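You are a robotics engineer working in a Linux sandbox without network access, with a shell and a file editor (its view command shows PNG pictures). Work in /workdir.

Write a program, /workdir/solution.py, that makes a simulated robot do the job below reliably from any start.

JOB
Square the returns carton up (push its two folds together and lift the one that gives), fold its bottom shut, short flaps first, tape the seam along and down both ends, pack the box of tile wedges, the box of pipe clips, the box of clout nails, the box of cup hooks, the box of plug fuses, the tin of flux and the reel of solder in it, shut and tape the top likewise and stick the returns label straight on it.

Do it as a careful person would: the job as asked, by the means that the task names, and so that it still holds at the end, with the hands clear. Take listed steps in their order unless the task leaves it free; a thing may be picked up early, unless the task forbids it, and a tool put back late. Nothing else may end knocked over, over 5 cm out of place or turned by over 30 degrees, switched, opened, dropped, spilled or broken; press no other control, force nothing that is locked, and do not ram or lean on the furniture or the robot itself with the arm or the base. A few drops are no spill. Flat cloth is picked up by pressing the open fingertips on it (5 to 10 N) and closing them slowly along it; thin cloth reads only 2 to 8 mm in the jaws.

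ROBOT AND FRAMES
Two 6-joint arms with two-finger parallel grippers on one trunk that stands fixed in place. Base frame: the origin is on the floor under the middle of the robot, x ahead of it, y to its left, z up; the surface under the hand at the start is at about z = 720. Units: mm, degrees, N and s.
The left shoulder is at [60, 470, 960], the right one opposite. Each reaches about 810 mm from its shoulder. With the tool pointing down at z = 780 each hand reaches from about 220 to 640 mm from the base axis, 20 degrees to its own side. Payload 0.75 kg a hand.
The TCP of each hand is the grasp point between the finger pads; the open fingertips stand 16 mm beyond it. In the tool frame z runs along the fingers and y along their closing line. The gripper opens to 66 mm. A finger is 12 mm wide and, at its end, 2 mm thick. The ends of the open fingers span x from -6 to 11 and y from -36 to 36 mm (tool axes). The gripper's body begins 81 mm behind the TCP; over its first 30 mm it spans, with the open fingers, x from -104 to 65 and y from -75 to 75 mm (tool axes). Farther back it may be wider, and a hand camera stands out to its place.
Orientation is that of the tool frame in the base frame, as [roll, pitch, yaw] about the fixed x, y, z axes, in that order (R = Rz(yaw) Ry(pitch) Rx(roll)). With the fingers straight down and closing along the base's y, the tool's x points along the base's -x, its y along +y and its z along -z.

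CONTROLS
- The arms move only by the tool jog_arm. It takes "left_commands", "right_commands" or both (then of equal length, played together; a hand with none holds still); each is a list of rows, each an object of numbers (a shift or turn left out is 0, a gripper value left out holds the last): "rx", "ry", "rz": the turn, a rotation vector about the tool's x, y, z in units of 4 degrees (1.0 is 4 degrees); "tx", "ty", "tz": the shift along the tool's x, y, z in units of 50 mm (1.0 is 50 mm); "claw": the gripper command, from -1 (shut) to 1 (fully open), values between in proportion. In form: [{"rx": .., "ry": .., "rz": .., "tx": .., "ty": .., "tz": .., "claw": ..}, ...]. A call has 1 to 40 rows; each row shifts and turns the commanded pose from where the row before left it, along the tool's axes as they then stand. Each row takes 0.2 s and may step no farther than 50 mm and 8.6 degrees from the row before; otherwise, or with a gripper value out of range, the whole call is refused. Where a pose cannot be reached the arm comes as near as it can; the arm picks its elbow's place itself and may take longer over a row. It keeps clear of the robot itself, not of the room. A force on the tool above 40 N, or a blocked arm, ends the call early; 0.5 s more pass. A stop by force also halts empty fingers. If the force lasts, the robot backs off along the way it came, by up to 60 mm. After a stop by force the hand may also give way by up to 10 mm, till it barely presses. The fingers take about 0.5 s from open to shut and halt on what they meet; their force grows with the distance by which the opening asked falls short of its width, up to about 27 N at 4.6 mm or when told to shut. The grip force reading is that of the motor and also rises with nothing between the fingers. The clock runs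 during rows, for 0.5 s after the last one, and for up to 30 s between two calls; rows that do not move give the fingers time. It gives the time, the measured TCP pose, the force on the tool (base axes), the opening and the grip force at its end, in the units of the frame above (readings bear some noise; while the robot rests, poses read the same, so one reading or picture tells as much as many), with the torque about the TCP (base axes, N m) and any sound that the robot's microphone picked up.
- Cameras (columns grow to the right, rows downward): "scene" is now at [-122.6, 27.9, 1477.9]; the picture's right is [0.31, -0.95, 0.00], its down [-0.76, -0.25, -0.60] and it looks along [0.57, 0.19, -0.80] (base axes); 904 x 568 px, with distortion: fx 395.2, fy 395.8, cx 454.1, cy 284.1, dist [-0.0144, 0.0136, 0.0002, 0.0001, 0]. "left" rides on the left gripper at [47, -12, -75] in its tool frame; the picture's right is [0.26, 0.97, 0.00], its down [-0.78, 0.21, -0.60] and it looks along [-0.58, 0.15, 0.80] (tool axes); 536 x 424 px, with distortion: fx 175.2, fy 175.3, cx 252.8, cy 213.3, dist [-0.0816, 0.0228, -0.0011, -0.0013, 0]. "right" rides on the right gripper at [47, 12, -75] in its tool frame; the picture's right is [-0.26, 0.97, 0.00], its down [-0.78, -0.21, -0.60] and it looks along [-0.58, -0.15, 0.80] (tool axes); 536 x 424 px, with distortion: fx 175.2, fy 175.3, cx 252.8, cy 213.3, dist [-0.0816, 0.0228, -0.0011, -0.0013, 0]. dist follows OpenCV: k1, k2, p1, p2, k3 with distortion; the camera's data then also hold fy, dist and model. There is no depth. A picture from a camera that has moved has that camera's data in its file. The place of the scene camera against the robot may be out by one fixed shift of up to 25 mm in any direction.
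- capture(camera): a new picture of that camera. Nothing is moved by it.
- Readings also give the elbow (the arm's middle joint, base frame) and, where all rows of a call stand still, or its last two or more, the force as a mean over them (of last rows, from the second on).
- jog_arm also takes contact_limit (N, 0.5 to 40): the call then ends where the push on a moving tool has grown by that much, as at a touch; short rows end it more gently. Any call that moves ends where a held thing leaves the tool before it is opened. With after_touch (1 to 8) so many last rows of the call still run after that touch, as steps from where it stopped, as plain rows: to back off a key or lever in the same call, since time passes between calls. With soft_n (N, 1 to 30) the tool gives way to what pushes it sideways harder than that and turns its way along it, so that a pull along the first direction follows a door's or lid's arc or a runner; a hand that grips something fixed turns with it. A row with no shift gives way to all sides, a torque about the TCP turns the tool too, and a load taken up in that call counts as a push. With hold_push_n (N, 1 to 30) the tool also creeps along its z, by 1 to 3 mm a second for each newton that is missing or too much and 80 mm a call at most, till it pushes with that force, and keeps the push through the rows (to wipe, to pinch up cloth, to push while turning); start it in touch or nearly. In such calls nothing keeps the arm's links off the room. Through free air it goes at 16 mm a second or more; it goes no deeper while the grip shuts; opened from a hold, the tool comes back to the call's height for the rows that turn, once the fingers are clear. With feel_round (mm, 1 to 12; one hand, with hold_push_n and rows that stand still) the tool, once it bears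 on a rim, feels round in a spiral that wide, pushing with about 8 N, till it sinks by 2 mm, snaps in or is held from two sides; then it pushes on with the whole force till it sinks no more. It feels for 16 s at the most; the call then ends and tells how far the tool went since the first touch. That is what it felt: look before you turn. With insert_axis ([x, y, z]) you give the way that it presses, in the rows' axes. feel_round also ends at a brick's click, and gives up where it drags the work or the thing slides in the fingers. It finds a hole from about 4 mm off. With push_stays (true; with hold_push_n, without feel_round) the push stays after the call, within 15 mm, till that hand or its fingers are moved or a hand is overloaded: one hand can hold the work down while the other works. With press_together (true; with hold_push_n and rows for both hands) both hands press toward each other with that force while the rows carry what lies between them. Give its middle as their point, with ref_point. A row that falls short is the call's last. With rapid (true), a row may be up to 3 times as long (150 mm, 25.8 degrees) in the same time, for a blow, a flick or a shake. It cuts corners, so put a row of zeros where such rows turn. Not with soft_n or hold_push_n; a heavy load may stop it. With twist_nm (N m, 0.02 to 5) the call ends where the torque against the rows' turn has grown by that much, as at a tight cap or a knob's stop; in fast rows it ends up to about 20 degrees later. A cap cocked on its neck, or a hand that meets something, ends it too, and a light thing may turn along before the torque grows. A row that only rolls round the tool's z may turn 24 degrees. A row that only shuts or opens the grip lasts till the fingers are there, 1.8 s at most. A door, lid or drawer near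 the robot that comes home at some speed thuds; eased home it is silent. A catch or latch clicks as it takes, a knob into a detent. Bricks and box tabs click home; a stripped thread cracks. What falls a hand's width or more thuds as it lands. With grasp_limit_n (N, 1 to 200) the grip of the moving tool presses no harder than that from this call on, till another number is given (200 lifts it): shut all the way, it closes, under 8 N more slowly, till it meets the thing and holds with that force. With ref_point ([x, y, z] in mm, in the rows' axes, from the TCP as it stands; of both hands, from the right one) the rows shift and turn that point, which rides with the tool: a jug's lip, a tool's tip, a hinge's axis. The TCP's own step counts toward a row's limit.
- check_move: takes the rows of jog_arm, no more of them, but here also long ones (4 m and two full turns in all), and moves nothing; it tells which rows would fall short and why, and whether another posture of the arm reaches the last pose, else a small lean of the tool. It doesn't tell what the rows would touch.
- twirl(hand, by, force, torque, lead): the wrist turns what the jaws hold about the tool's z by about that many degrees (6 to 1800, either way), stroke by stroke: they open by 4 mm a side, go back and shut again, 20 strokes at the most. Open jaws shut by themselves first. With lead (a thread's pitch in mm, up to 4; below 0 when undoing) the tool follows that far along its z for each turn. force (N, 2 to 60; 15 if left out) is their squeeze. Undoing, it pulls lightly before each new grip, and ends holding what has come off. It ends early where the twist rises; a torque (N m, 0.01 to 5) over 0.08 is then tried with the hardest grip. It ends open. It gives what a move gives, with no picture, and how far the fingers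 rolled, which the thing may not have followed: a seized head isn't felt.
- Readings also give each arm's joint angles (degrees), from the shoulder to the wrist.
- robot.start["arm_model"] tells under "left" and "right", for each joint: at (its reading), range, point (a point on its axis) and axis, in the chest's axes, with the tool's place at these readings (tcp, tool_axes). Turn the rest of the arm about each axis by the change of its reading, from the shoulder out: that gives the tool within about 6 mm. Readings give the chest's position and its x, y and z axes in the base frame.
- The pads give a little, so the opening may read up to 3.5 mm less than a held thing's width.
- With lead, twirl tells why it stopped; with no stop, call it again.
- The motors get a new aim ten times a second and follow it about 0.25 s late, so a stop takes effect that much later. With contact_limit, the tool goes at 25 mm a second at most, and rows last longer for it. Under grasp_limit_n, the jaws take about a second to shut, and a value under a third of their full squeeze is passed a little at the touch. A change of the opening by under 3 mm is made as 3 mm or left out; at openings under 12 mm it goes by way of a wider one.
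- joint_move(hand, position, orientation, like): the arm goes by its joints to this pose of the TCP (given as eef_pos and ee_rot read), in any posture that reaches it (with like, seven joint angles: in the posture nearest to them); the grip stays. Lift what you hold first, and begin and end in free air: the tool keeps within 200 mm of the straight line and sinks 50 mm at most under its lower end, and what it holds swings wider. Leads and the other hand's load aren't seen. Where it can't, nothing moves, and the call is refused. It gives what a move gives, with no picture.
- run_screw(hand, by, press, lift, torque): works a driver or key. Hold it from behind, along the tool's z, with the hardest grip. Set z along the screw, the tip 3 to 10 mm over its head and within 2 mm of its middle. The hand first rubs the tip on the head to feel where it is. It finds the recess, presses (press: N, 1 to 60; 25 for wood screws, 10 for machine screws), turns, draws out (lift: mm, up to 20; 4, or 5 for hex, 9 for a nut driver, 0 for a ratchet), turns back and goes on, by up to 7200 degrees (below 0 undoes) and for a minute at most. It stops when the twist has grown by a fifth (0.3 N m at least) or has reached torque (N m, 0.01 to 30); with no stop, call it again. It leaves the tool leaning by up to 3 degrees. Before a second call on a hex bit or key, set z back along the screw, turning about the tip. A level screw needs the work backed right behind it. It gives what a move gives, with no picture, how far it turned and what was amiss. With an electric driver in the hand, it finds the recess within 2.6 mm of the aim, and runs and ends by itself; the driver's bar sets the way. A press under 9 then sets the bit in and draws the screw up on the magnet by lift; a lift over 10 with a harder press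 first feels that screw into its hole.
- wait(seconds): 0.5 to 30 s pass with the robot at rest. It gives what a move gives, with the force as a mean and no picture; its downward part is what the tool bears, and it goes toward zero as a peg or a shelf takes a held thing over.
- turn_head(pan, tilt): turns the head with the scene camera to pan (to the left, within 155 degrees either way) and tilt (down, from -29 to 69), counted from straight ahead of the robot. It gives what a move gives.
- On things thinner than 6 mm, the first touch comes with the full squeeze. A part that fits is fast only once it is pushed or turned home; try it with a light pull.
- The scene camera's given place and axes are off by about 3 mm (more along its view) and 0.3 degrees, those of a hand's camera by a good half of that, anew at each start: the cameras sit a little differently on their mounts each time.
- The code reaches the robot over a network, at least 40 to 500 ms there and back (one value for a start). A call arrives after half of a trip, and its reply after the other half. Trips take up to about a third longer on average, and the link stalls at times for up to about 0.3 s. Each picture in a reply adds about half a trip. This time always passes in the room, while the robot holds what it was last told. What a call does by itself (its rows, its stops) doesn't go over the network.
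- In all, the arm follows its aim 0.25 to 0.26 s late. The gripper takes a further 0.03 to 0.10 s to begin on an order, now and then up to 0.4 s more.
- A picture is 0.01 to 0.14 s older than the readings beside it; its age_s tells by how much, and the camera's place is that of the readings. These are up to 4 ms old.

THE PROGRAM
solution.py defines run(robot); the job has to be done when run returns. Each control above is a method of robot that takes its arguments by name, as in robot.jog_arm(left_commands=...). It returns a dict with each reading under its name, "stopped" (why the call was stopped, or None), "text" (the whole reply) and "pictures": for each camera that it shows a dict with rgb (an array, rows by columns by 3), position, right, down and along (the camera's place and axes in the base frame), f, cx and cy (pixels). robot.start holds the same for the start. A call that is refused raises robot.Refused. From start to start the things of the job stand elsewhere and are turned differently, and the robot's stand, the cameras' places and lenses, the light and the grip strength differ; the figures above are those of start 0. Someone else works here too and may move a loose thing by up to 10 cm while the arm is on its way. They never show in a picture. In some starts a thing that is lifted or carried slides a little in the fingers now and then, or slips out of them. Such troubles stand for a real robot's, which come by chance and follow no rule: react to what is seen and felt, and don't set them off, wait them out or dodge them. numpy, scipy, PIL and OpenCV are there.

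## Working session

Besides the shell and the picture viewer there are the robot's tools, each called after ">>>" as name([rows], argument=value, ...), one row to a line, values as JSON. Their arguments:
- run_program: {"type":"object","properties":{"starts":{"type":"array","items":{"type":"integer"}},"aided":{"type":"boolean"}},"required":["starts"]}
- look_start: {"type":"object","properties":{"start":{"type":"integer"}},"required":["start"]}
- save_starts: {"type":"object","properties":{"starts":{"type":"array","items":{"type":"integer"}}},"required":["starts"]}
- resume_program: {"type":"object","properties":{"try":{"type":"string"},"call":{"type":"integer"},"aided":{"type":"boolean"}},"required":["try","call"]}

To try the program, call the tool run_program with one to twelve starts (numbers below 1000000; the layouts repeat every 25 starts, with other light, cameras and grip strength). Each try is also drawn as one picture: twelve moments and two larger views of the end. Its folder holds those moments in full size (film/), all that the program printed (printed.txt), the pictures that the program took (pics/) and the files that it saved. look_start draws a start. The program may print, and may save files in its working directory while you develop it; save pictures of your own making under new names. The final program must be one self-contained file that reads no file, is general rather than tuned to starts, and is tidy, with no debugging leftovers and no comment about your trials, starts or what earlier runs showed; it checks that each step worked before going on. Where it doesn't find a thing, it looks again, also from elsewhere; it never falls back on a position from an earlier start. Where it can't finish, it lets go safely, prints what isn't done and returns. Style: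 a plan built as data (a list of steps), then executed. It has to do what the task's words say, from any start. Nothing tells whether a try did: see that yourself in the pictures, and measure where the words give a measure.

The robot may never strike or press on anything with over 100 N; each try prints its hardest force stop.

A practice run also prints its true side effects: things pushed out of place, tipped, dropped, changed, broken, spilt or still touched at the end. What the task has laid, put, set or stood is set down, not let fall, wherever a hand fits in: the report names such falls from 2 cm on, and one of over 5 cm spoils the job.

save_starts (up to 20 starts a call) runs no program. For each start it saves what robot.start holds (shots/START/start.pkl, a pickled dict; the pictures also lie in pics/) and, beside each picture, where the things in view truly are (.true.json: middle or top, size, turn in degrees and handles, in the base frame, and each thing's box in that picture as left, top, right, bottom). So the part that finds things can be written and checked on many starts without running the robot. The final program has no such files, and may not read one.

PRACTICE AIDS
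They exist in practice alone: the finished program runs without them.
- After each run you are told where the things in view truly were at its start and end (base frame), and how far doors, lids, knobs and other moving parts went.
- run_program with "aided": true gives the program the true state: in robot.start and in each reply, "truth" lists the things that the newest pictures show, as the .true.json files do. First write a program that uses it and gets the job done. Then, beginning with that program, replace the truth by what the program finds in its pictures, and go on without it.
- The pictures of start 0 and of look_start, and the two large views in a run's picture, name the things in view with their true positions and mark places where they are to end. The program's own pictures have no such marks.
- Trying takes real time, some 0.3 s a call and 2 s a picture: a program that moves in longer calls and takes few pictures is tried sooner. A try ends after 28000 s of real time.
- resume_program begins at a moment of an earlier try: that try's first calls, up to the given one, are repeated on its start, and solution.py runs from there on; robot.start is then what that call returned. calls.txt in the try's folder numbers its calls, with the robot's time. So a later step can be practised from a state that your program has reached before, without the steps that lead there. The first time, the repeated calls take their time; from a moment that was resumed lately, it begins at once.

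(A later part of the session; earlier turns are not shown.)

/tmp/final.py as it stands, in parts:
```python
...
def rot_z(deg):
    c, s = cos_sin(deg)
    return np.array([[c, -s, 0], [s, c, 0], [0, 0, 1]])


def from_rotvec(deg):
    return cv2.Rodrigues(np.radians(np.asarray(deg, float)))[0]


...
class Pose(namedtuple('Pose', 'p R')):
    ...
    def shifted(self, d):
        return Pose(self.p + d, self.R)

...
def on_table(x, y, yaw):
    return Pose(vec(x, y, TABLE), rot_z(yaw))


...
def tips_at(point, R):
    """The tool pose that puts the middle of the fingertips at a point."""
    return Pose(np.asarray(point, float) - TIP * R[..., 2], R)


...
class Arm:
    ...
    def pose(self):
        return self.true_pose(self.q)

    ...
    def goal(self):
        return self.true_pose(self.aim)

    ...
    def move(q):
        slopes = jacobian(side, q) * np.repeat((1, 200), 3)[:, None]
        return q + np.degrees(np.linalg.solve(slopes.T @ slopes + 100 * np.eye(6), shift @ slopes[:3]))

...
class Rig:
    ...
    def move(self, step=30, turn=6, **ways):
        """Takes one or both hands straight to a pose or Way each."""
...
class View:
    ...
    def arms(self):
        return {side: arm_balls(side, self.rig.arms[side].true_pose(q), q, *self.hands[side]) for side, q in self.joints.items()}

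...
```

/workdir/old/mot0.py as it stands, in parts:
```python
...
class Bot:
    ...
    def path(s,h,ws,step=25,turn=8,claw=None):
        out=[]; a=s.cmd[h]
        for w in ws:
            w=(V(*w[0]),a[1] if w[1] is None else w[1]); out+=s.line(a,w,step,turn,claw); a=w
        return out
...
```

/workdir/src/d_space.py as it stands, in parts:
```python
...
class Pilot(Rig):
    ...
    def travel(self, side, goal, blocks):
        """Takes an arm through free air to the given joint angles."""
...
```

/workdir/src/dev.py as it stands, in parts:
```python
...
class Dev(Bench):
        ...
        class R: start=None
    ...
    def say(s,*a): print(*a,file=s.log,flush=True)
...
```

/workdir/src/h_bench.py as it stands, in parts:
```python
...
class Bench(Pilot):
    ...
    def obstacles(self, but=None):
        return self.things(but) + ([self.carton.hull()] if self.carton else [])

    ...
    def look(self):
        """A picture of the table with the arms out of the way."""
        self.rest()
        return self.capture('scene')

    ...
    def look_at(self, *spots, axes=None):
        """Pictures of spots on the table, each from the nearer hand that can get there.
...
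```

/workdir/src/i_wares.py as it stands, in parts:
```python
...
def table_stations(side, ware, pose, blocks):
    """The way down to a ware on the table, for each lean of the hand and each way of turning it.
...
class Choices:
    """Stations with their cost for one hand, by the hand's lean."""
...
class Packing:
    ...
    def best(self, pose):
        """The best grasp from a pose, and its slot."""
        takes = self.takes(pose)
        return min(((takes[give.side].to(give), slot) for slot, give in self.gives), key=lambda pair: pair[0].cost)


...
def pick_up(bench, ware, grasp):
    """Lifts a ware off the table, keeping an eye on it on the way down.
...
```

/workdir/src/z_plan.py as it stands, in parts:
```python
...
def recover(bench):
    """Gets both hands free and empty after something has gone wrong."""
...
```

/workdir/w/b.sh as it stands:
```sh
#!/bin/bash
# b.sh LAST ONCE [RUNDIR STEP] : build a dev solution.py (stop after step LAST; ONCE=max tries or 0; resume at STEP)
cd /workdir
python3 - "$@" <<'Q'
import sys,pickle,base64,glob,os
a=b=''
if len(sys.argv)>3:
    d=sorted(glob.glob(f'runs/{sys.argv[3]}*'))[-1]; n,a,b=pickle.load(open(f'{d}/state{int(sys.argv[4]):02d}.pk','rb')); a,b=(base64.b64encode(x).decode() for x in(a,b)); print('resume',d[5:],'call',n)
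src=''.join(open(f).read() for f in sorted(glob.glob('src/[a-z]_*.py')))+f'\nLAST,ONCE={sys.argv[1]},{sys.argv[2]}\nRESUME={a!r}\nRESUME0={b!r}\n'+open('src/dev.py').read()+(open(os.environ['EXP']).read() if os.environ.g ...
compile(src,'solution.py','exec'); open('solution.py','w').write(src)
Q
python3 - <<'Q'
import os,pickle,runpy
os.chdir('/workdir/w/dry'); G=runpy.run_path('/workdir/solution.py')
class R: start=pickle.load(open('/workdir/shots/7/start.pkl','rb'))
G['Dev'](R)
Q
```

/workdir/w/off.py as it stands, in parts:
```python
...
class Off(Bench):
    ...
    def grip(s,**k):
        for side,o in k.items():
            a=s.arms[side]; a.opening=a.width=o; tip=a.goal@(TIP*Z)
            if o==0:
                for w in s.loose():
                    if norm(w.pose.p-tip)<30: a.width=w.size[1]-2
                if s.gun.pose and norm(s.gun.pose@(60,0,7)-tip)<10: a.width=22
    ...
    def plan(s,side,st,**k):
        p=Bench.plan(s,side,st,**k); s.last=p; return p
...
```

>>> resume_program(try="123_start300", call=313, aided=true)

```text
start 300: the program ran to its end; ended at 1009 s after 2 calls; force stops 0; side effects: returns solder is still touched; picture: runs/127_start300/film.png
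truly, at the start (base frame, mm): returns carton middle [318.0, -11.0, 722.0], turned -79.0 degrees; box of tile wedges middle [567.0, 162.0, 738.0], turned 11.0 degrees; returns carton inside top [274.0, -20.0, 808.0], turned -79.0 degrees; box of pipe clips middle [280.0, 210.0, 737.0], turned 10.0 degrees; box of clout nails middle [457.0, 198.0, 736.0], turned 13.0 degrees; box of cup hooks middle [284.0, 342.0, 734.0], turned -62.0 degrees; box of plug fuses middle [534.0, -17.0, 731.0], turned -28.0 degrees; tin of flux middle [488.0, 361.0, 737.0], turned 29.0 degrees; reel of solder middle [594.0, 268.0, 734.0], turned -48.0 degrees; returns label middle [708.0, -230.0, 795.0], turned -99.0 degrees; returns carton left wall middle [311.0, 23.0, 729.0], turned to 2.0 degrees (shut 90.0, open 0.0); returns carton left top flap middle [399.0, 41.0, 729.0], turned to 0.0 degrees (shut 90.0, open 0.0); returns carton left bottom flap middle [223.0, 6.0, 729.0], turned to 0.0 degrees (shut 90.0, open 0.0); returns carton front bottom flap middle [226.0, -29.0, 722.0], turned to 0.0 degrees (shut 90.0, open 0.0); returns carton front top flap middle [410.0, 7.0, 722.0], turned to 0.0 degrees (shut 90.0, open 0.0); returns carton back wall middle [351.0, -178.0, 732.0], turned to 178.0 degrees (shut 90.0, open 0.0)
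truly, at the end (base frame, mm): returns carton middle [367.0, 58.0, 772.0], turned -19.0 degrees; box of tile wedges middle [394.0, -88.0, 745.0], turned -18.0 degrees; returns carton inside top [338.0, -24.0, 728.0], turned -19.0 degrees; box of pipe clips middle [415.0, -9.0, 744.0], turned 160.0 degrees; box of clout nails middle [322.0, -59.0, 742.0], turned -19.0 degrees; box of cup hooks middle [345.0, 14.0, 740.0], turned -18.0 degrees; box of plug fuses middle [384.0, -74.0, 774.0], turned -16.0 degrees; tin of flux middle [328.0, -66.0, 774.0], turned 32.0 degrees; reel of solder middle [354.0, 8.0, 942.0], turned -46.0 degrees; returns label middle [708.0, -230.0, 795.0], turned -99.0 degrees; returns carton front top flap middle [366.0, 57.0, 866.0], turned to 0.3 degrees (shut 90.0, open 0.0); returns carton back top flap middle [315.0, -108.0, 866.0], turned to 0.2 degrees (shut 90.0, open 0.0); returns carton left top flap middle [226.0, 15.0, 862.0], turned to 0.0 degrees (shut 90.0, open 0.0); returns carton right top flap middle [456.0, -66.0, 862.0], turned to -0.0 degrees (shut 90.0, open 0.0); returns carton back wall middle [315.0, -108.0, 772.0], turned to 92.3 degrees (shut 90.0, open 0.0); returns carton left wall middle [226.0, 15.0, 772.0], turned to 87.7 degrees (shut 90.0, open 0.0)
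truly, parts that move: returns carton left wall turns from 90 (shut) to 0 (open) degrees: 2 at the start, 2 to 87.7 on the way, 87.7 at the end; returns carton left top flap turns from 90 (shut) to 0 (open) degrees: 0 at the start, 0 to 0 on the way, 0 at the end; returns carton left bottom flap turns from 90 (shut) to 0 (open) degrees: 0 at the start, 0 to 0 on the way, 0 at the end; returns carton front bottom flap turns from 90 (shut) to 0 (open) degrees: 0 at the start, 0 to 90.2 on the way, 90.2 at the end; returns carton front top flap turns from 90 (shut) to 0 (open) degrees: 0 at the start, 0 to 0.3 on the way, 0.3 at the end; returns carton back wall turns from 90 (shut) to 0 (open) degrees: 178 at the start, 92.3 to 178 on the way, 92.3 at the end; returns carton right top flap turns from 90 (shut) to 0 (open) degrees: -0 at the start, -0 to -0 on the way, -0 at the end; returns carton right wall turns from 90 (shut) to 0 (open) degrees: 87.7 at the start, 87.7 to 87.7 on the way, 87.7 at the end
0.1, 'right_joint angles': [-0.7, -20.4, 0.0, 111.5, 0.1, 88.4, -0.6], 'right_elbow': [10.8, -468.9, 1262.2], "left joints allow a turn about the tool's z of": [220.0, -130.0], 'chest position': [0.0, 0.0, 960.1], 'chest axes': [[1.0, 0.0, 0.0], [0.0, 1.0, 0.0], [0.0, 0.0, 1.0]], 'head pan, tilt': [-4.9, 52.1]}
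    left {'name': 'reel of solder', 'centre': [354.0, 8.0, 942.0], 'size': [52.0, 52.0, 28.0], 'yaw': -47.0, 'tilt': 20, 'foot_top_z': [917.0, 967.0]}
    left {'name': 'returns carton front top flap', 'centre': [366.0, 57.0, 866.0], 'handles': [[366.0, 57.0, 901.0]], 'moves': 'turns', 'axis': [0.94, -0.33, 0.0], 'pivot': [367.0, 58.0, 823.0], 'now': 0.3, 'shut_open': [90.0, 0.0]}
    left {'name': 'returns carton back top flap', 'centre': [315.0, -108.0, 866.0], 'handles': [[315.0, -108.0, 901.0]], 'moves': 'turns', 'axis': [-0.94, 0.33, 0.0], 'pivot': [315.0, -108.0, 823.0], 'now': 0.2, 'shut_open': [90.0, 0.0]}
    left {'name': 'returns carton left top flap', 'centre': [226.0, 15.0, 862.0], 'handles': [[226.0, 15.0, 897.0]], 'moves': 'turns', 'axis': [0.29, 0.96, 0.0], 'pivot': [226.0, 15.0, 819.0], 'now': 0.0, 'shut_open': [90.0, 0.0]}
    left {'name': 'returns carton right top flap', 'centre': [456.0, -66.0, 862.0], 'handles': [[456.0, -66.0, 897.0]], 'moves': 'turns', 'axis': [-0.29, -0.96, 0.0], 'pivot': [456.0, -66.0, 819.0], 'now': -0.0, 'shut_open': [90.0, 0.0]}
    scene {'name': 'reel of solder', 'centre': [354.0, 8.0, 942.0], 'size': [52.0, 52.0, 28.0], 'yaw': -47.0, 'tilt': 20, 'foot_top_z': [917.0, 967.0]}
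    scene {'name': 'returns carton front top flap', 'centre': [366.0, 57.0, 866.0], 'handles': [[366.0, 57.0, 901.0]], 'moves': 'turns', 'axis': [0.94, -0.33, 0.0], 'pivot': [367.0, 58.0, 823.0], 'now': 0.3, 'shut_open': [90.0, 0.0]}
    scene {'name': 'returns carton back top flap', 'centre': [315.0, -108.0, 866.0], 'handles': [[315.0, -108.0, 901.0]], 'moves': 'turns', 'axis': [-0.94, 0.33, 0.0], 'pivot': [315.0, -108.0, 823.0], 'now': 0.2, 'shut_open': [90.0, 0.0]}
    scene {'name': 'returns carton left top flap', 'centre': [226.0, 15.0, 862.0], 'handles': [[226.0, 15.0, 897.0]], 'moves': 'turns', 'axis': [0.29, 0.96, 0.0], 'pivot': [226.0, 15.0, 819.0], 'now': 0.0, 'shut_open': [90.0, 0.0]}
    scene {'name': 'returns carton right top flap', 'centre': [456.0, -66.0, 862.0], 'handles': [[456.0, -66.0, 897.0]], 'moves': 'turns', 'axis': [-0.29, -0.96, 0.0], 'pivot': [456.0, -66.0, 819.0], 'now': -0.0, 'shut_open': [90.0, 0.0]}
```

```bash
cd /workdir; cat > x/drop.py <<'Q'

def drops(b):
    rng=np.random.default_rng(int(abs(b.wares[0].pose.p[0])*100))
    for n in (5,6,*rng.permutation(5)[:4],5,6):
        w=b.wares[n]
        if not w.pose: continue
        try:
            blocks=b.obstacles(w); best=None
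            for side in SIDES:
                c=Choices(b,side,table_stations(side,w,w.pose,blocks))
                if best is None or c.best.min()<best.best.min(): best=c
            if best.best.min()==math.inf: continue
            side=best.side; home=w.pose; pick_up(b,w,Grasp(0,side,best.at(best.best.argmin()),None)); a=b.arms[side]
            spot=home.p+0.25*(vec(400,200,TABLE)-home.p)
            ang=rng.choice([75,90,90,110,125]); ax=rng.choice([0,1])
            Rs=[from_rotvec(rot_z(y)@X*ang)@a.goal.R if w.round else rot_z(y)@from_rotvec(s*ang*home.R[:,ax])@a.goal.R for y in range(0,360,20) for s in(1,-1)]
            for up in(50,75,100,130):
                try: path=b.plan(side,[Station(tips_at(spot+up*Z,np.array(Rs)),SHUT,NO_PUSH,b.obstacles()+[TOP])]); b.travel(side,path.knots[0].q,b.obstacles()); break
                except OutOfReach: pass
            b.grip(**{side:OPEN}); a.load,a.held=NO_LOAD,None
            b.move(left=a.goal.shifted(40*Z)) if side=='left' else b.move(right=a.goal.shifted(40*Z))
        except (Trouble,b.robot.Refused) as e:
            print('drop',w.name,e); recover(b)
        try:
            b.look(); t=b.T[w.name]; b.say('DROPPED',n,b.n,t)
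            w.pose=on_table(*t['centre'][:2],t['yaw']) if t['seen']==b.n and t['centre'][2]>700 else None
            if w.pose and t['tilt']>20:
                w.boxes=[((-30,-30,0),(30,30,75))]; w.reach=0
                b.look_at(t['centre'],t['centre'])
        except (Trouble,b.robot.Refused) as e:
            print('look',w.name,e); recover(b)
PLAN[1:]=[Step('drop',drops,lambda b:None,1)]
Q
EXP=x/drop.py w/b.sh 1 0; cat w/st.py; cat w/z.py | head -40
```

```text
# load(run,start,step) -> Dev bench at that state (offline)
exec(open('/workdir/w/lib.py').read())
import base64
LAST=ONCE=0; RESUME=RESUME0=b''
os.chdir('/workdir/w/dry'); exec(open('/workdir/src/dev.py').read())
def load(run,start,step):
    global RESUME,RESUME0
    n,a,b=pickle.load(open(f'/workdir/runs/{run:03d}_start{start}/state{step:02d}.pk','rb')); RESUME,RESUME0=base64.b64encode(a),base64.b64encode(b)
    r=_R(); r.start=None; d=Dev(r); B[:]=[d]; d.say=print; return d
# z.py RUN[:start] cols px width point|gun|left|right pats... : upright zoomed views -> w/m.jpg ; a pat like 5:216 switches the start
exec(open('/workdir/w/lib.py').read())
def zoom(v,P,width,px,g=0.7):
    d=unit(P-v.pose.p); r=unit(np.cross(d,Z)); dn=np.cross(d,r); a=np.linspace(-width/2,width/2,px)[:,None]
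    im=sample(v.rgb,v.project(grid(P,a*r,a*dn)),cv2.INTER_CUBIC)[:,:,::-1]; im=(255*(im/255.)**g).astype(np.uint8).copy()
    cv2.putText(im,f'{v.n}{v.camera[0]}',(3,14),0,0.5,(0,255,255),1); return im
if __name__=='__main__':
    run,cols,px,width,pt=sys.argv[1],int(sys.argv[2]),int(sys.argv[3]),float(sys.argv[4]),sys.argv[5]; rig=fakerig(); ims=[]
    rn,_,st=run.partition(':')
    for pat in sys.argv[6:]:
        if ':' in pat: st,pat=pat.split(':')
        d=f'/workdir/runs/{int(rn):03d}_start{st}' if st else int(rn)
        for v in getviews(rig,d,'%03d_*'%int(pat) if pat.isdigit() else pat):
            if pt.startswith('gun'):
                P=rig.right.true_pose(v.joints['right'])@tips_at((60,0,-22),rot_y(-32)@DOWN).inverse()@(225,-24,0)
            elif pt in SIDES: P=rig.arms[pt].true_pose(v.joints[pt])@(0,0,16)
            else: P=vec(*map(float,pt.split(',')))
            ims.append(zoom(v,P,width,px))
    tile(ims,cols)
```

>>> run_program(starts=[0,1,2,3,4,5,6,7], aided=true)

```text
start 0: the program ran to its end; ended at 365 s after 163 calls; force stops 0; side effects: none; picture: runs/128_start0/film.png
truly, at the start (base frame, mm): returns carton middle [318.0, -11.0, 722.0], turned -79.0 degrees; box of tile wedges middle [567.0, 162.0, 738.0], turned 11.0 degrees; returns carton inside top [274.0, -20.0, 808.0], turned -79.0 degrees; box of pipe clips middle [280.0, 210.0, 737.0], turned 10.0 degrees; box of clout nails middle [457.0, 198.0, 736.0], turned 13.0 degrees; box of cup hooks middle [284.0, 342.0, 734.0], turned -62.0 degrees; box of plug fuses middle [534.0, -17.0, 731.0], turned -28.0 degrees; tin of flux middle [488.0, 361.0, 737.0], turned 29.0 degrees; reel of solder middle [594.0, 268.0, 734.0], turned -48.0 degrees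; returns label middle [708.0, -230.0, 795.0], turned -99.0 degrees; returns carton left wall middle [311.0, 23.0, 729.0], turned to 2.0 degrees (shut 90.0, open 0.0); returns carton front bottom flap middle [226.0, -29.0, 722.0], turned to 0.0 degrees (shut 90.0, open 0.0); returns carton left bottom flap middle [223.0, 6.0, 729.0], turned to 0.0 degrees (shut 90.0, open 0.0); returns carton back wall middle [351.0, -178.0, 732.0], turned to 178.0 degrees (shut 90.0, open 0.0); returns carton back bottom flap middle [259.0, -196.0, 732.0], turned to 0.0 degrees (shut 90.0, open 0.0); returns carton left top flap middle [399.0, 41.0, 729.0], turned to 0.0 degrees (shut 90.0, open 0.0)
truly, at the end (base frame, mm): box of tile wedges middle [571.0, 160.0, 738.0], turned 11.0 degrees; returns carton inside top [274.0, -20.0, 808.0], turned -79.0 degrees; box of pipe clips middle [276.0, 205.0, 737.0], turned 8.0 degrees; box of clout nails middle [459.0, 198.0, 736.0], turned 13.0 degrees; box of cup hooks middle [370.0, 279.0, 742.0], turned -27.0 degrees; box of plug fuses middle [538.0, 31.0, 731.0], turned 171.0 degrees; tin of flux middle [329.0, 249.0, 745.0], turned 23.0 degrees; reel of solder middle [568.0, 223.0, 734.0], turned -12.0 degrees; returns label middle [708.0, -230.0, 795.0], turned -99.0 degrees; red tape gun middle [450.0, -402.0, 749.0], turned 18.0 degrees; returns carton right bottom flap middle [270.0, -230.0, 725.0], turned to -0.0 degrees (shut 90.0, open 0.0); returns carton right wall middle [358.0, -212.0, 725.0], turned to 2.0 degrees (shut 90.0, open 0.0); returns carton back bottom flap middle [259.0, -196.0, 732.0], turned to 0.0 degrees (shut 90.0, open 0.0); returns carton back wall middle [351.0, -178.0, 732.0], turned to 178.0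 degrees (shut 90.0, open 0.0)
truly, parts that move: returns carton left wall turns from 90 (shut) to 0 (open) degrees: 2 at the start, 2 to 2 on the way, 2 at the end; returns carton front bottom flap turns from 90 (shut) to 0 (open) degrees: 0 at the start, 0 to 0 on the way, 0 at the end; returns carton left bottom flap turns from 90 (shut) to 0 (open) degrees: 0 at the start, 0 to 0 on the way, 0 at the end; returns carton back wall turns from 90 (shut) to 0 (open) degrees: 178 at the start, 178 to 178 on the way, 178 at the end; returns carton back bottom flap turns from 90 (shut) to 0 (open) degrees: 0 at the start, 0 to 0 on the way, 0 at the end; returns carton left top flap turns from 90 (shut) to 0 (open) degrees: 0 at the start, 0 to 0 on the way, 0 at the end; returns carton front top flap turns from 90 (shut) to 0 (open) degrees: 0 at the start, 0 to 0 on the way, 0 at the end; returns carton back top flap turns from 90 (shut) to 0 (open) degrees: 0 at the start, 0 to 0 on the way, 0 at the end
done

start 1: the program ran to its end; ended at 408 s after 150 calls; force stops 0; side effects: none; picture: runs/128_start1/film.png
truly, at the start (base frame, mm): returns carton middle [350.0, -133.0, 722.0], turned -90.0 degrees; box of tile wedges middle [618.0, 193.0, 738.0], turned 79.0 degrees; returns carton inside top [305.0, -133.0, 808.0], turned -90.0 degrees; box of pipe clips middle [267.0, 169.0, 737.0], turned 97.0 degrees; box of clout nails middle [582.0, -34.0, 736.0], turned 42.0 degrees; box of cup hooks middle [373.0, 196.0, 734.0], turned 40.0 degrees; box of plug fuses middle [477.0, 251.0, 731.0], turned -128.0 degrees; tin of flux middle [318.0, 57.0, 737.0], turned 131.0 degrees; reel of solder middle [390.0, 280.0, 734.0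], turned -3.0 degrees; returns label middle [676.0, -369.0, 795.0], turned -117.0 degrees; returns carton left wall middle [349.0, -98.0, 729.0], turned to 2.0 degrees (shut 90.0, open 0.0); returns carton left bottom flap middle [260.0, -98.0, 729.0], turned to 0.0 degrees (shut 90.0, open 0.0); returns carton front bottom flap middle [256.0, -133.0, 722.0], turned to 0.0 degrees (shut 90.0, open 0.0); returns carton left top flap middle [439.0, -97.0, 729.0], turned to 0.0 degrees (shut 90.0, open 0.0); returns carton back wall middle [351.0, -303.0, 732.0], turned to 178.0 degrees (shut 90.0, open 0.0); returns carton front top flap middle [443.0, -132.0, 722.0], turned to 0.0 degrees (shut 90.0, open 0.0)
truly, at the end (base frame, mm): returns carton middle [350.0, -133.0, 722.0], turned -90.0 degrees; box of tile wedges middle [563.0, 158.0, 738.0], turned -166.0 degrees; returns carton inside top [305.0, -133.0, 808.0], turned -90.0 degrees; box of pipe clips middle [260.0, 136.0, 737.0], turned 92.0 degrees; box of clout nails middle [582.0, -34.0, 736.0], turned 42.0 degrees; box of cup hooks middle [394.0, 168.0, 734.0], turned 22.0 degrees; box of plug fuses middle [477.0, 251.0, 731.0], turned -128.0 degrees; tin of flux middle [360.0, 18.0, 746.0], turned 97.0 degrees; reel of solder middle [308.0, 217.0, 746.0], turned -133.0 degrees; returns label middle [676.0, -369.0, 795.0], turned -117.0 degrees; red tape gun middle [412.0, -496.0, 749.0], turned 23.0 degrees; returns carton back wall middle [351.0, -303.0, 732.0], turned to 178.0 degrees (shut 90.0, open 0.0); returns carton back bottom flap middle [257.0, -303.0, 732.0], turned to 0.0 degrees (shut 90.0, open 0.0); returns carton back top flap middle [444.0, -302.0, 732.0], turned to 0.0 degrees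 (shut 90.0, open 0.0)
truly, parts that move: returns carton left wall turns from 90 (shut) to 0 (open) degrees: 2 at the start, 2 to 2 on the way, 2 at the end; returns carton left bottom flap turns from 90 (shut) to 0 (open) degrees: 0 at the start, 0 to 0 on the way, 0 at the end; returns carton front bottom flap turns from 90 (shut) to 0 (open) degrees: 0 at the start, 0 to 0 on the way, 0 at the end; returns carton left top flap turns from 90 (shut) to 0 (open) degrees: 0 at the start, 0 to 0 on the way, 0 at the end; returns carton back wall turns from 90 (shut) to 0 (open) degrees: 178 at the start, 178 to 178 on the way, 178 at the end; returns carton front top flap turns from 90 (shut) to 0 (open) degrees: 0 at the start, 0 to 0 on the way, 0 at the end; returns carton back bottom flap turns from 90 (shut) to 0 (open) degrees: 0 at the start, 0 to 0 on the way, 0 at the end; returns carton back top flap turns from 90 (shut) to 0 (open) degrees: 0 at the start, 0 to 0 on the way, 0 at the end
drop tin of flux the tin of flux is not where it was
done

start 2: the program ran to its end; ended at 389 s after 169 calls; force stops 0; side effects: none; picture: runs/128_start2/film.png
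truly, at the start (base frame, mm): returns carton middle [398.0, 5.0, 722.0], turned -114.0 degrees; box of tile wedges middle [542.0, 326.0, 738.0], turned 3.0 degrees; returns carton inside top [357.0, 23.0, 808.0], turned -114.0 degrees; box of pipe clips middle [308.0, 270.0, 737.0], turned 152.0 degrees; box of clout nails middle [574.0, 236.0, 736.0], turned -168.0 degrees; box of cup hooks middle [286.0, 371.0, 734.0], turned -157.0 degrees; box of plug fuses middle [406.0, 217.0, 731.0], turned -111.0 degrees; tin of flux middle [550.0, 415.0, 737.0], turned -80.0 degrees; reel of solder middle [417.0, 332.0, 734.0], turned 102.0 degrees; returns label middle [713.0, -268.0, 795.0], turned -61.0 degrees; returns carton back wall middle [330.0, -150.0, 732.0], turned to 178.0 degrees (shut 90.0, open 0.0); returns carton left wall middle [412.0, 38.0, 729.0], turned to 2.0 degrees (shut 90.0, open 0.0); returns carton front bottom flap middle [312.0, 43.0, 722.0], turned to 0.0 degrees (shut 90.0, open 0.0); returns carton left bottom flap middle [329.0, 73.0, 729.0], turned to 0.0 degrees (shut 90.0, open 0.0); returns carton back bottom flap middle [244.0, -113.0, 732.0], turned to 0.0 degrees (shut 90.0, open 0.0); returns carton front top flap middle [484.0, -32.0, 722.0], turned to 0.0 degrees (shut 90.0, open 0.0)
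truly, at the end (base frame, mm): box of tile wedges middle [475.0, 301.0, 738.0], turned 0.0 degrees; returns carton inside top [357.0, 23.0, 808.0], turned -114.0 degrees; box of pipe clips middle [372.0, 221.0, 761.0], turned -19.0 degrees; box of clout nails middle [574.0, 236.0, 736.0], turned -168.0 degrees; box of cup hooks middle [316.0, 296.0, 749.0], turned -160.0 degrees; box of plug fuses middle [408.0, 216.0, 731.0], turned -110.0 degrees; tin of flux middle [476.0, 394.0, 737.0], turned 155.0 degrees; reel of solder middle [369.0, 307.0, 734.0], turned 136.0 degrees; returns label middle [713.0, -268.0, 795.0], turned -61.0 degrees; red tape gun middle [407.0, -429.0, 749.0], turned 5.0 degrees; returns carton right top flap middle [398.0, -219.0, 725.0], turned to -0.0 degrees (shut 90.0, open 0.0); returns carton right wall middle [316.0, -183.0, 725.0], turned to 2.0 degrees (shut 90.0, open 0.0); returns carton back top flap middle [416.0, -188.0, 732.0], turned to 0.0 degrees (shut 90.0, open 0.0)
truly, parts that move: returns carton back wall turns from 90 (shut) to 0 (open) degrees: 178 at the start, 178 to 178 on the way, 178 at the end; returns carton left wall turns from 90 (shut) to 0 (open) degrees: 2 at the start, 2 to 2 on the way, 2 at the end; returns carton front bottom flap turns from 90 (shut) to 0 (open) degrees: 0 at the start, 0 to 0 on the way, 0 at the end; returns carton left bottom flap turns from 90 (shut) to 0 (open) degrees: 0 at the start, 0 to 0 on the way, 0 at the end; returns carton back bottom flap turns from 90 (shut) to 0 (open) degrees: 0 at the start, 0 to 0 on the way, 0 at the end; returns carton front top flap turns from 90 (shut) to 0 (open) degrees: 0 at the start, 0 to 0 on the way, 0 at the end; returns carton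 back top flap turns from 90 (shut) to 0 (open) degrees: 0 at the start, 0 to 0 on the way, 0 at the end; returns carton left top flap turns from 90 (shut) to 0 (open) degrees: 0 at the start, 0 to 0 on the way, 0 at the end
drop box of tile wedges the box of tile wedges is not where it was
done

start 3: the program ran to its end; ended at 413 s after 177 calls; force stops 0; side effects: none; picture: runs/128_start3/film.png
truly, at the start (base frame, mm): returns carton middle [363.0, -121.0, 722.0], turned -68.0 degrees; box of tile wedges middle [449.0, 102.0, 738.0], turned -177.0 degrees; returns carton inside top [321.0, -137.0, 808.0], turned -68.0 degrees; box of pipe clips middle [293.0, 108.0, 737.0], turned -24.0 degrees; box of clout nails middle [421.0, 309.0, 736.0], turned 18.0 degrees; box of cup hooks middle [321.0, 268.0, 734.0], turned -118.0 degrees; box of plug fuses middle [561.0, 236.0, 731.0], turned -153.0 degrees; tin of flux middle [541.0, -3.0, 737.0], turned -17.0 degrees; reel of solder middle [554.0, 100.0, 734.0], turned -3.0 degrees; returns label middle [716.0, -377.0, 795.0], turned -93.0 degrees; returns carton left wall middle [350.0, -88.0, 729.0], turned to 2.0 degrees (shut 90.0, open 0.0); returns carton left bottom flap middle [266.0, -122.0, 729.0], turned to 0.0 degrees (shut 90.0, open 0.0); returns carton front bottom flap middle [276.0, -156.0, 722.0], turned to 0.0 degrees (shut 90.0, open 0.0); returns carton left top flap middle [433.0, -54.0, 729.0], turned to 0.0 degrees (shut 90.0, open 0.0); returns carton front top flap middle [450.0, -85.0, 722.0], turned to 0.0 degrees (shut 90.0, open 0.0); returns carton back wall middle [426.0, -278.0, 732.0], turned to 178.0 degrees (shut 90.0, open 0.0)
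truly, at the end (base frame, mm): returns carton middle [362.0, -121.0, 722.0], turned -68.0 degrees; box of tile wedges middle [436.0, 118.0, 757.0], turned 172.0 degrees; returns carton inside top [321.0, -138.0, 808.0], turned -68.0 degrees; box of pipe clips middle [299.0, 157.0, 757.0], turned -76.0 degrees; box of clout nails middle [392.0, 247.0, 736.0], turned 19.0 degrees; box of cup hooks middle [312.0, 269.0, 734.0], turned -112.0 degrees; box of plug fuses middle [621.0, 241.0, 740.0], turned -37.0 degrees; tin of flux middle [526.0, 41.0, 737.0], turned -102.0 degrees; reel of solder middle [470.0, 23.0, 746.0], turned -140.0 degrees; returns label middle [716.0, -377.0, 795.0], turned -93.0 degrees; red tape gun middle [464.0, -481.0, 749.0], turned 18.0 degrees; returns carton back bottom flap middle [340.0, -314.0, 732.0], turned to 0.0 degrees (shut 90.0, open 0.0); returns carton back wall middle [426.0, -278.0, 732.0], turned to 178.0 degrees (shut 90.0, open 0.0); returns carton back top flap middle [513.0, -243.0, 732.0], turned to 0.0 degrees (shut 90.0, open 0.0)
truly, parts that move: returns carton left wall turns from 90 (shut) to 0 (open) degrees: 2 at the start, 2 to 2 on the way, 2 at the end; returns carton left bottom flap turns from 90 (shut) to 0 (open) degrees: 0 at the start, 0 to 0 on the way, 0 at the end; returns carton front bottom flap turns from 90 (shut) to 0 (open) degrees: 0 at the start, 0 to 0 on the way, 0 at the end; returns carton left top flap turns from 90 (shut) to 0 (open) degrees: 0 at the start, 0 to 0.3 on the way, 0.3 at the end; returns carton front top flap turns from 90 (shut) to 0 (open) degrees: 0 at the start, 0 to 0 on the way, -0 at the end; returns carton back wall turns from 90 (shut) to 0 (open) degrees: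 178 at the start, 178 to 178 on the way, 178 at the end; returns carton back bottom flap turns from 90 (shut) to 0 (open) degrees: 0 at the start, 0 to 0 on the way, 0 at the end; returns carton back top flap turns from 90 (shut) to 0 (open) degrees: 0 at the start, 0 to 0 on the way, 0 at the end
done

start 4: the program ran to its end; ended at 425 s after 177 calls; force stops 0; side effects: none; picture: runs/128_start4/film.png
truly, at the start (base frame, mm): returns carton middle [417.0, 23.0, 722.0], turned -87.0 degrees; box of tile wedges middle [434.0, 237.0, 738.0], turned 15.0 degrees; returns carton inside top [372.0, 20.0, 808.0], turned -87.0 degrees; box of pipe clips middle [242.0, 204.0, 737.0], turned -85.0 degrees; box of clout nails middle [574.0, 207.0, 736.0], turned -58.0 degrees; box of cup hooks middle [289.0, 371.0, 734.0], turned -17.0 degrees; box of plug fuses middle [609.0, 60.0, 731.0], turned 175.0 degrees; tin of flux middle [596.0, 372.0, 737.0], turned -129.0 degrees; reel of solder middle [403.0, 365.0, 734.0], turned 169.0 degrees; returns label middle [677.0, -321.0, 795.0], turned -55.0 degrees; returns carton front bottom flap middle [323.0, 18.0, 722.0], turned to 0.0 degrees (shut 90.0, open 0.0); returns carton left bottom flap middle [325.0, 53.0, 729.0], turned to 0.0 degrees (shut 90.0, open 0.0); returns carton back bottom flap middle [332.0, -152.0, 732.0], turned to 0.0 degrees (shut 90.0, open 0.0); returns carton left wall middle [415.0, 58.0, 729.0], turned to 2.0 degrees (shut 90.0, open 0.0); returns carton back wall middle [426.0, -147.0, 732.0], turned to 178.0 degrees (shut 90.0, open 0.0); returns carton front top flap middle [511.0, 28.0, 722.0], turned to 0.0 degrees (shut 90.0, open 0.0)
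truly, at the end (base frame, mm): box of tile wedges middle [335.0, 227.0, 745.0], turned 2.0 degrees; returns carton inside top [372.0, 12.0, 809.0], turned -85.0 degrees; box of pipe clips middle [276.0, 203.0, 757.0], turned 139.0 degrees; box of clout nails middle [574.0, 207.0, 736.0], turned -58.0 degrees; box of cup hooks middle [321.0, 324.0, 755.0], turned 102.0 degrees; box of plug fuses middle [581.0, 118.0, 731.0], turned -149.0 degrees; tin of flux middle [594.0, 308.0, 737.0], turned -129.0 degrees; reel of solder middle [286.0, 141.0, 746.0], turned 102.0 degrees; returns label middle [677.0, -321.0, 795.0], turned -55.0 degrees; red tape gun middle [416.0, -361.0, 749.0], turned 27.0 degrees; returns carton right bottom flap middle [345.0, -196.0, 725.0], turned to -0.0 degrees (shut 90.0, open 0.0); returns carton back bottom flap middle [338.0, -161.0, 732.0], turned to 0.0 degrees (shut 90.0, open 0.0)
truly, parts that move: returns carton front bottom flap turns from 90 (shut) to 0 (open) degrees: 0 at the start, -0.1 to 0 on the way, -0 at the end; returns carton left bottom flap turns from 90 (shut) to 0 (open) degrees: 0 at the start, 0 to 0.4 on the way, 0.4 at the end; returns carton back bottom flap turns from 90 (shut) to 0 (open) degrees: 0 at the start, 0 to 0 on the way, 0 at the end; returns carton left wall turns from 90 (shut) to 0 (open) degrees: 2 at the start, 2 to 2 on the way, 2 at the end; returns carton back wall turns from 90 (shut) to 0 (open) degrees: 178 at the start, 178 to 178 on the way, 178 at the end; returns carton front top flap turns from 90 (shut) to 0 (open) degrees: 0 at the start, 0 to 0 on the way, 0 at the end; returns carton left top flap turns from 90 (shut) to 0 (open) degrees: 0 at the start, 0 to 0 on the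 way, 0 at the end; returns carton back top flap turns from 90 (shut) to 0 (open) degrees: 0 at the start, 0 to 0 on the way, 0 at the end
done

start 5: the program ran to its end; ended at 422 s after 172 calls; force stops 0; side effects: returns flux was dropped, not set down; picture: runs/128_start5/film.png
truly, at the start (base frame, mm): returns carton middle [400.0, -37.0, 722.0], turned -97.0 degrees; box of tile wedges middle [615.0, 43.0, 738.0], turned -129.0 degrees; returns carton inside top [356.0, -32.0, 808.0], turned -97.0 degrees; box of pipe clips middle [320.0, 167.0, 737.0], turned -139.0 degrees; box of clout nails middle [586.0, 309.0, 736.0], turned 122.0 degrees; box of cup hooks middle [317.0, 308.0, 734.0], turned -72.0 degrees; box of plug fuses middle [472.0, 145.0, 731.0], turned 38.0 degrees; tin of flux middle [469.0, 293.0, 737.0], turned 11.0 degrees; reel of solder middle [569.0, 188.0, 734.0], turned 49.0 degrees; returns label middle [695.0, -368.0, 795.0], turned -98.0 degrees; returns carton back bottom flap middle [286.0, -194.0, 732.0], turned to 0.0 degrees (shut 90.0, open 0.0); returns carton back wall middle [379.0, -206.0, 732.0], turned to 178.0 degrees (shut 90.0, open 0.0); returns carton front bottom flap middle [307.0, -26.0, 722.0], turned to 0.0 degrees (shut 90.0, open 0.0); returns carton left bottom flap middle [315.0, 9.0, 729.0], turned to 0.0 degrees (shut 90.0, open 0.0); returns carton left wall middle [404.0, -3.0, 729.0], turned to 2.0 degrees (shut 90.0, open 0.0); returns carton back top flap middle [472.0, -218.0, 732.0], turned to 0.0 degrees (shut 90.0, open 0.0)
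truly, at the end (base frame, mm): returns carton middle [400.0, -37.0, 722.0], turned -97.0 degrees; box of tile wedges middle [615.0, 43.0, 738.0], turned -129.0 degrees; returns carton inside top [356.0, -32.0, 808.0], turned -97.0 degrees; box of pipe clips middle [347.0, 167.0, 757.0], turned -59.0 degrees; box of clout nails middle [532.0, 286.0, 755.0], turned -38.0 degrees; box of cup hooks middle [332.0, 292.0, 755.0], turned 19.0 degrees; box of plug fuses middle [471.0, 147.0, 731.0], turned 35.0 degrees; tin of flux middle [546.0, 359.0, 737.0], turned 84.0 degrees; reel of solder middle [598.0, 172.0, 746.0], turned 64.0 degrees; returns label middle [695.0, -368.0, 795.0], turned -98.0 degrees; red tape gun middle [465.0, -489.0, 749.0], turned 8.0 degrees; returns carton right wall middle [375.0, -241.0, 725.0], turned to 2.0 degrees (shut 90.0, open 0.0); returns carton right bottom flap middle [285.0, -230.0, 725.0], turned to -0.0 degrees (shut 90.0, open 0.0); returns carton back wall middle [379.0, -206.0, 732.0], turned to 178.0 degrees (shut 90.0, open 0.0); returns carton back bottom flap middle [286.0, -194.0, 732.0], turned to 0.0 degrees (shut 90.0, open 0.0); returns carton back top flap middle [472.0, -218.0, 732.0], turned to 0.0 degrees (shut 90.0, open 0.0)
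truly, parts that move: returns carton back bottom flap turns from 90 (shut) to 0 (open) degrees: 0 at the start, 0 to 0 on the way, 0 at the end; returns carton back wall turns from 90 (shut) to 0 (open) degrees: 178 at the start, 178 to 178 on the way, 178 at the end; returns carton front bottom flap turns from 90 (shut) to 0 (open) degrees: 0 at the start, 0 to 0 on the way, 0 at the end; returns carton left bottom flap turns from 90 (shut) to 0 (open) degrees: 0 at the start, 0 to 0 on the way, 0 at the end; returns carton left wall turns from 90 (shut) to 0 (open) degrees: 2 at the start, 2 to 2 on the way, 2 at the end; returns carton back top flap turns from 90 (shut) to 0 (open) degrees: 0 at the start, 0 to 0 on the way, 0 at the end; returns carton left top flap turns from 90 (shut) to 0 (open) degrees: 0 at the start, 0 to 0 on the way, 0 at the end; returns carton front top flap turns from 90 (shut) to 0 (open) degrees: 0 at the start, 0 to 0 on the way, 0 at the end
done

start 6: the program ran to its end; ended at 352 s after 142 calls; force stops 0; side effects: returns solder on the floor; picture: runs/128_start6/film.png
truly, at the start (base frame, mm): returns carton middle [345.0, -14.0, 722.0], turned -77.0 degrees; box of tile wedges middle [584.0, 88.0, 738.0], turned -154.0 degrees; returns carton inside top [302.0, -23.0, 808.0], turned -77.0 degrees; box of pipe clips middle [259.0, 320.0, 737.0], turned 113.0 degrees; box of clout nails middle [599.0, 366.0, 736.0], turned -23.0 degrees; box of cup hooks middle [328.0, 235.0, 734.0], turned 177.0 degrees; box of plug fuses middle [609.0, 182.0, 731.0], turned -41.0 degrees; tin of flux middle [491.0, 168.0, 737.0], turned -167.0 degrees; reel of solder middle [365.0, 347.0, 734.0], turned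 -87.0 degrees; returns label middle [640.0, -264.0, 795.0], turned -83.0 degrees; returns carton back wall middle [383.0, -179.0, 732.0], turned to 178.0 degrees (shut 90.0, open 0.0); returns carton left wall middle [337.0, 21.0, 729.0], turned to 2.0 degrees (shut 90.0, open 0.0); returns carton front bottom flap middle [254.0, -34.0, 722.0], turned to 0.0 degrees (shut 90.0, open 0.0); returns carton back bottom flap middle [291.0, -200.0, 732.0], turned to 0.0 degrees (shut 90.0, open 0.0); returns carton left bottom flap middle [250.0, 1.0, 729.0], turned to 0.0 degrees (shut 90.0, open 0.0); returns carton front top flap middle [437.0, 7.0, 722.0], turned to 0.0 degrees (shut 90.0, open 0.0)
truly, at the end (base frame, mm): box of tile wedges middle [584.0, 88.0, 738.0], turned -154.0 degrees; returns carton inside top [302.0, -24.0, 809.0], turned -77.0 degrees; box of pipe clips middle [251.0, 318.0, 737.0], turned 121.0 degrees; box of clout nails middle [542.0, 326.0, 755.0], turned 64.0 degrees; box of cup hooks middle [332.0, 213.0, 755.0], turned -34.0 degrees; box of plug fuses middle [505.0, 138.0, 731.0], turned 56.0 degrees; returns label middle [640.0, -264.0, 795.0], turned -83.0 degrees; red tape gun middle [419.0, -428.0, 749.0], turned 10.0 degrees; returns carton right bottom flap middle [303.0, -233.0, 725.0], turned to -0.0 degrees (shut 90.0, open 0.0); returns carton back bottom flap middle [291.0, -200.0, 732.0], turned to 0.0 degrees (shut 90.0, open 0.0); returns carton back wall middle [383.0, -179.0, 732.0], turned to 178.0 degrees (shut 90.0, open 0.0)
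truly, parts that move: returns carton back wall turns from 90 (shut) to 0 (open) degrees: 178 at the start, 178 to 178 on the way, 178 at the end; returns carton left wall turns from 90 (shut) to 0 (open) degrees: 2 at the start, 2 to 2 on the way, 2 at the end; returns carton front bottom flap turns from 90 (shut) to 0 (open) degrees: 0 at the start, 0 to 0 on the way, -0 at the end; returns carton back bottom flap turns from 90 (shut) to 0 (open) degrees: 0 at the start, 0 to 0 on the way, 0 at the end; returns carton left bottom flap turns from 90 (shut) to 0 (open) degrees: 0 at the start, 0 to 0.3 on the way, 0.3 at the end; returns carton front top flap turns from 90 (shut) to 0 (open) degrees: 0 at the start, 0 to 0 on the way, 0 at the end; returns carton left top flap turns from 90 (shut) to 0 (open) degrees: 0 at the start, 0 to 0 on the way, 0 at the end; returns carton back top flap turns from 90 (shut) to 0 (open) degrees: 0 at the start, 0 to 0 on the way, 0 at the end
drop box of tile wedges the left hand cannot reach [582.  89. 751.]
done

start 7: the program ran to its end; ended at 445 s after 171 calls; force stops 0; side effects: returns nails was dropped, not set down; picture: runs/128_start7/film.png
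truly, at the start (base frame, mm): returns carton middle [390.0, -75.0, 722.0], turned -90.0 degrees; box of tile wedges middle [391.0, 173.0, 738.0], turned -16.0 degrees; returns carton inside top [345.0, -75.0, 808.0], turned -90.0 degrees; box of pipe clips middle [247.0, 144.0, 737.0], turned -10.0 degrees; box of clout nails middle [556.0, 247.0, 736.0], turned 45.0 degrees; box of cup hooks middle [244.0, 295.0, 734.0], turned -54.0 degrees; box of plug fuses middle [572.0, -89.0, 731.0], turned -177.0 degrees; tin of flux middle [621.0, 72.0, 737.0], turned -66.0 degrees; reel of solder middle [452.0, 312.0, 734.0], turned -78.0 degrees; returns label middle [615.0, -395.0, 795.0], turned -90.0 degrees; returns carton front bottom flap middle [296.0, -75.0, 722.0], turned to 0.0 degrees (shut 90.0, open 0.0); returns carton left bottom flap middle [300.0, -40.0, 729.0], turned to 0.0 degrees (shut 90.0, open 0.0); returns carton left wall middle [390.0, -40.0, 729.0], turned to 2.0 degrees (shut 90.0, open 0.0); returns carton back bottom flap middle [296.0, -245.0, 732.0], turned to 0.0 degrees (shut 90.0, open 0.0); returns carton back wall middle [390.0, -245.0, 732.0], turned to 178.0 degrees (shut 90.0, open 0.0); returns carton left top flap middle [480.0, -40.0, 729.0], turned to 0.0 degrees (shut 90.0, open 0.0)
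truly, at the end (base frame, mm): returns carton middle [390.0, -75.0, 722.0], turned -90.0 degrees; box of tile wedges middle [376.0, 132.0, 738.0], turned -21.0 degrees; returns carton inside top [345.0, -75.0, 808.0], turned -90.0 degrees; box of pipe clips middle [284.0, 133.0, 737.0], turned -13.0 degrees; box of clout nails middle [395.0, 212.0, 742.0], turned -152.0 degrees; box of cup hooks middle [247.0, 293.0, 734.0], turned -54.0 degrees; box of plug fuses middle [542.0, -20.0, 755.0], turned -2.0 degrees; tin of flux middle [535.0, 184.0, 746.0], turned 54.0 degrees; reel of solder middle [381.0, 316.0, 734.0], turned -162.0 degrees; returns label middle [615.0, -395.0, 795.0], turned -90.0 degrees; red tape gun middle [424.0, -523.0, 749.0], turned 5.0 degrees; returns carton back bottom flap middle [296.0, -245.0, 732.0], turned to 0.0 degrees (shut 90.0, open 0.0); returns carton back wall middle [390.0, -245.0, 732.0], turned to 178.0 degrees (shut 90.0, open 0.0); returns carton back top flap middle [484.0, -245.0, 732.0], turned to 0.0 degrees (shut 90.0, open 0.0)
truly, parts that move: returns carton front bottom flap turns from 90 (shut) to 0 (open) degrees: 0 at the start, 0 to 0 on the way, 0 at the end; returns carton left bottom flap turns from 90 (shut) to 0 (open) degrees: 0 at the start, 0 to 0 on the way, 0 at the end; returns carton left wall turns from 90 (shut) to 0 (open) degrees: 2 at the start, 2 to 2 on the way, 2 at the end; returns carton back bottom flap turns from 90 (shut) to 0 (open) degrees: 0 at the start, 0 to 0 on the way, 0 at the end; returns carton back wall turns from 90 (shut) to 0 (open) degrees: 178 at the start, 178 to 178 on the way, 178 at the end; returns carton left top flap turns from 90 (shut) to 0 (open) degrees: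 0 at the start, 0 to 0.4 on the way, 0.3 at the end; returns carton back top flap turns from 90 (shut) to 0 (open) degrees: 0 at the start, 0 to 0 on the way, 0 at the end; returns carton front top flap turns from 90 (shut) to 0 (open) degrees: 0 at the start, 0 to 0 on the way, -0 at the end
drop box of cup hooks an arm fell short at row 19 (row 19: the arm would meet the robot's body; short by 8.0 mm and 4.0 degrees)
done
```

```bash
cd /workdir; cat w/lib.py; grep -h DROPPED runs/128_start*/log.txt | python3 -c "
import sys,ast
for l in sys.stdin:
    p=l.split(' ',3); t=ast.literal_eval(p[3]); print(p[1],p[2],t['centre'],t['yaw'],t['tilt'],end=' | ')
"; sed -n 1,16p src/f_looks.py
```

```text
import glob,pickle,sys,os
for f in sorted(glob.glob('/workdir/src/[a-z]_*.py')): exec(compile(open(f).read(),f,'exec'))
np.set_printoptions(linewidth=200,suppress=True,precision=2)
def rundir(run): return run if isinstance(run,str) else sorted(glob.glob(f'/workdir/runs/{int(run):03d}_*'))[-1]
def recs(run):
    f=open(rundir(run)+'/rec.pk','rb')
    while True:
        try: yield pickle.load(f)
        except EOFError: return
class _R: pass
def fakerig(start=None):
    r=_R(); r.start=start or pickle.load(open('/workdir/shots/7/start.pkl','rb')); return Rig(r)
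def getview(rig,f):
    x=pickle.load(open(f,'rb'))
    for a in rig.arms.values(): a.read(x['read'])
    if 'cal' in x and not getattr(rig,'own',0): rig.left.zero,rig.left.base,rig.left.mount,rig.right.zero,rig.right.base,rig.right.mount,rig.head_shift,rig.head_mount=x['cal']
    rig.whites.update(x.get('whites',{}))
    v=View(rig,f[:-4].split('_')[-1],x['pic']); v.truth={t['name']:t for t in x['truth'] or []}; v.n=int(os.path.basename(f)[1:].split('_')[0]); v.read=x['read']; return v
def getviews(rig,run,pat='*'): return [getview(rig,f) for f in sorted(glob.glob(f'{rundir(run)}/c{pat}.pkl'))]
def tile(ims,cols,f='/workdir/w/m.jpg'):
    H=max(i.shape[0] for i in ims); W=max(i.shape[1] for i in ims); ims=[cv2.copyMakeBorder(i,0,H-i.shape[0],0,W-i.shape[1],0) for i in ims]
    while len(ims)%cols: ims.append(ims[0]*0)
    im=np.vstack([np.hstack(ims[i:i+cols]) for i in range(0,len(ims),cols)]); cv2.imwrite(f,im); print(im.shape)
import json
def picview(rig,run,name):
    f=sorted(glob.glob(f'/workdir/runs/{run}/pics/{name}*.png'))[0]; d=json.load(open(f[:-4]+'.json')); d['rgb']=cv2.imread(f)[:,:,::-1].copy()
    v=View(rig,f[:-4].split('_')[-1],d); v.n=int(os.path.basename(f).split('_')[0]); return v
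5 71 [327.0, 254.0, 745.0] 45.0 88 | 6 89 [598.0, 267.0, 734.0] -48.0 0 | 3 104 [370.0, 279.0, 742.0] -27.0 90 | 4 125 [538.0, 31.0, 731.0] 171.0 0 | 2 138 [459.0, 198.0, 736.0] 13.0 0 | 0 150 [571.0, 160.0, 738.0] 11.0 0 | 6 163 [568.0, 223.0, 734.0] -12.0 0 | 5 65 [258.0, 72.0, 737.0] 136.0 0 | 6 78 [308.0, 217.0, 746.0] -133.0 90 | 0 97 [563.0, 158.0, 738.0] -166.0 0 | 1 110 [265.0, 132.0, 755.0] 106.0 33 | 3 131 [394.0, 168.0, 734.0] 22.0 0 | 5 144 [360.0, 18.0, 746.0] 97.0 88 | 5 95 [476.0, 394.0, 737.0] 155.0 180 | 6 115 [369.0, 307.0, 734.0] 136.0 180 | 0 128 [475.0, 301.0, 738.0] 0.0 0 | 1 143 [372.0, 221.0, 761.0] -19.0 90 | 3 163 [316.0, 296.0, 749.0] -160.0 29 | 5 70 [520.0, -24.0, 737.0] -17.0 0 | 6 83 [472.0, 23.0, 746.0] -138.0 90 | 4 103 [621.0, 241.0, 740.0] -37.0 90 | 1 124 [299.0, 157.0, 757.0] -76.0 90 | 2 145 [392.0, 247.0, 736.0] 19.0 0 | 0 158 [436.0, 118.0, 757.0] 172.0 90 | 5 177 [526.0, 41.0, 737.0] -102.0 0 | 5 70 [599.0, 372.0, 737.0] -129.0 0 | 6 83 [286.0, 141.0, 746.0] 102.0 90 | 1 103 [276.0, 203.0, 757.0] 139.0 90 | 3 124 [321.0, 324.0, 755.0] 102.0 90 | 4 144 [581.0, 118.0, 731.0] -149.0 0 | 0 158 [335.0, 227.0, 745.0] 2.0 90 | 5 177 [594.0, 308.0, 737.0] -129.0 0 | 5 71 [548.0, 357.0, 737.0] 85.0 180 | 6 89 [594.0, 167.0, 734.0] 49.0 0 | 1 104 [347.0, 167.0, 757.0] -59.0 90 | 3 126 [332.0, 292.0, 755.0] 19.0 90 | 2 147 [532.0, 286.0, 755.0] -38.0 90 | 6 166 [598.0, 172.0, 746.0] 64.0 90 | 5 71 [164.0, 62.0, 63.0] -160.0 180 | 6 84 [125.0, 922.0, 14.0] -118.0 180 | 2 98 [542.0, 326.0, 755.0] 64.0 90 | 0 108 [584.0, 88.0, 738.0] -154.0 0 | 3 122 [332.0, 213.0, 755.0] -34.0 90 | 4 142 [505.0, 138.0, 731.0] 56.0 0 | 5 71 [535.0, 184.0, 746.0] 54.0 88 | 6 90 [381.0, 316.0, 734.0] -162.0 180 | 4 110 [542.0, -20.0, 755.0] -2.0 90 | 2 130 [395.0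, 212.0, 742.0] -152.0 90 | 3 157 [247.0, 293.0, 734.0] -54.0 0 | 1 171 [284.0, 133.0, 737.0] -13.0 0 | 

# ---------------------------------------------------------------- what things look like

# A paint is a hue (log red and log blue over green), and ranges of its strength and of its log brightness,
# all against the colour of the table.
Paint = namedtuple('Paint', 'red blue weakest strongest darkest lightest')
PAINTS = {
    'table': Paint(0, 0, 0, 0, -0.55, 0.15), 'tin': Paint(-0.6, 0.8, -0.06, 0.13, -1, 0.5),
    'card': Paint(0.2, -0.29, 0.7, 2.6, -2.4, 0.1), 'tape': Paint(0.4, -0.62, 0.3, 1.3, -1.8, 0.3),
    'yellow': Paint(0.18, -1, 0.5, 1.4, -1.6, 0), 'blue': Paint(-0.54, 0.52, 0.45, 1.6, -1.9, 0),
    'orange': Paint(0.62, -0.55, 0.6, 1.5, -1.7, 0), 'green': Paint(-0.6, -0.2, 0.4, 1.6, -1.9, 0),
    'purple': Paint(0.23, 0.55, 0.45, 1.5, -2, 0), 'red': Paint(1, -0.03, 0.3, 1.4, -1.8, 0.2)}
PATCHY = ('tin', 'light', 'print', 'yellow', 'blue', 'orange', 'green', 'purple')
# A shade is the log brightness at which it begins, and how much farther it is beyond doubt.
SHADES = {'pale': (-0.18, 0.35), 'print': (-0.35, 0.35), 'light': (-0.5, 0.25),
```

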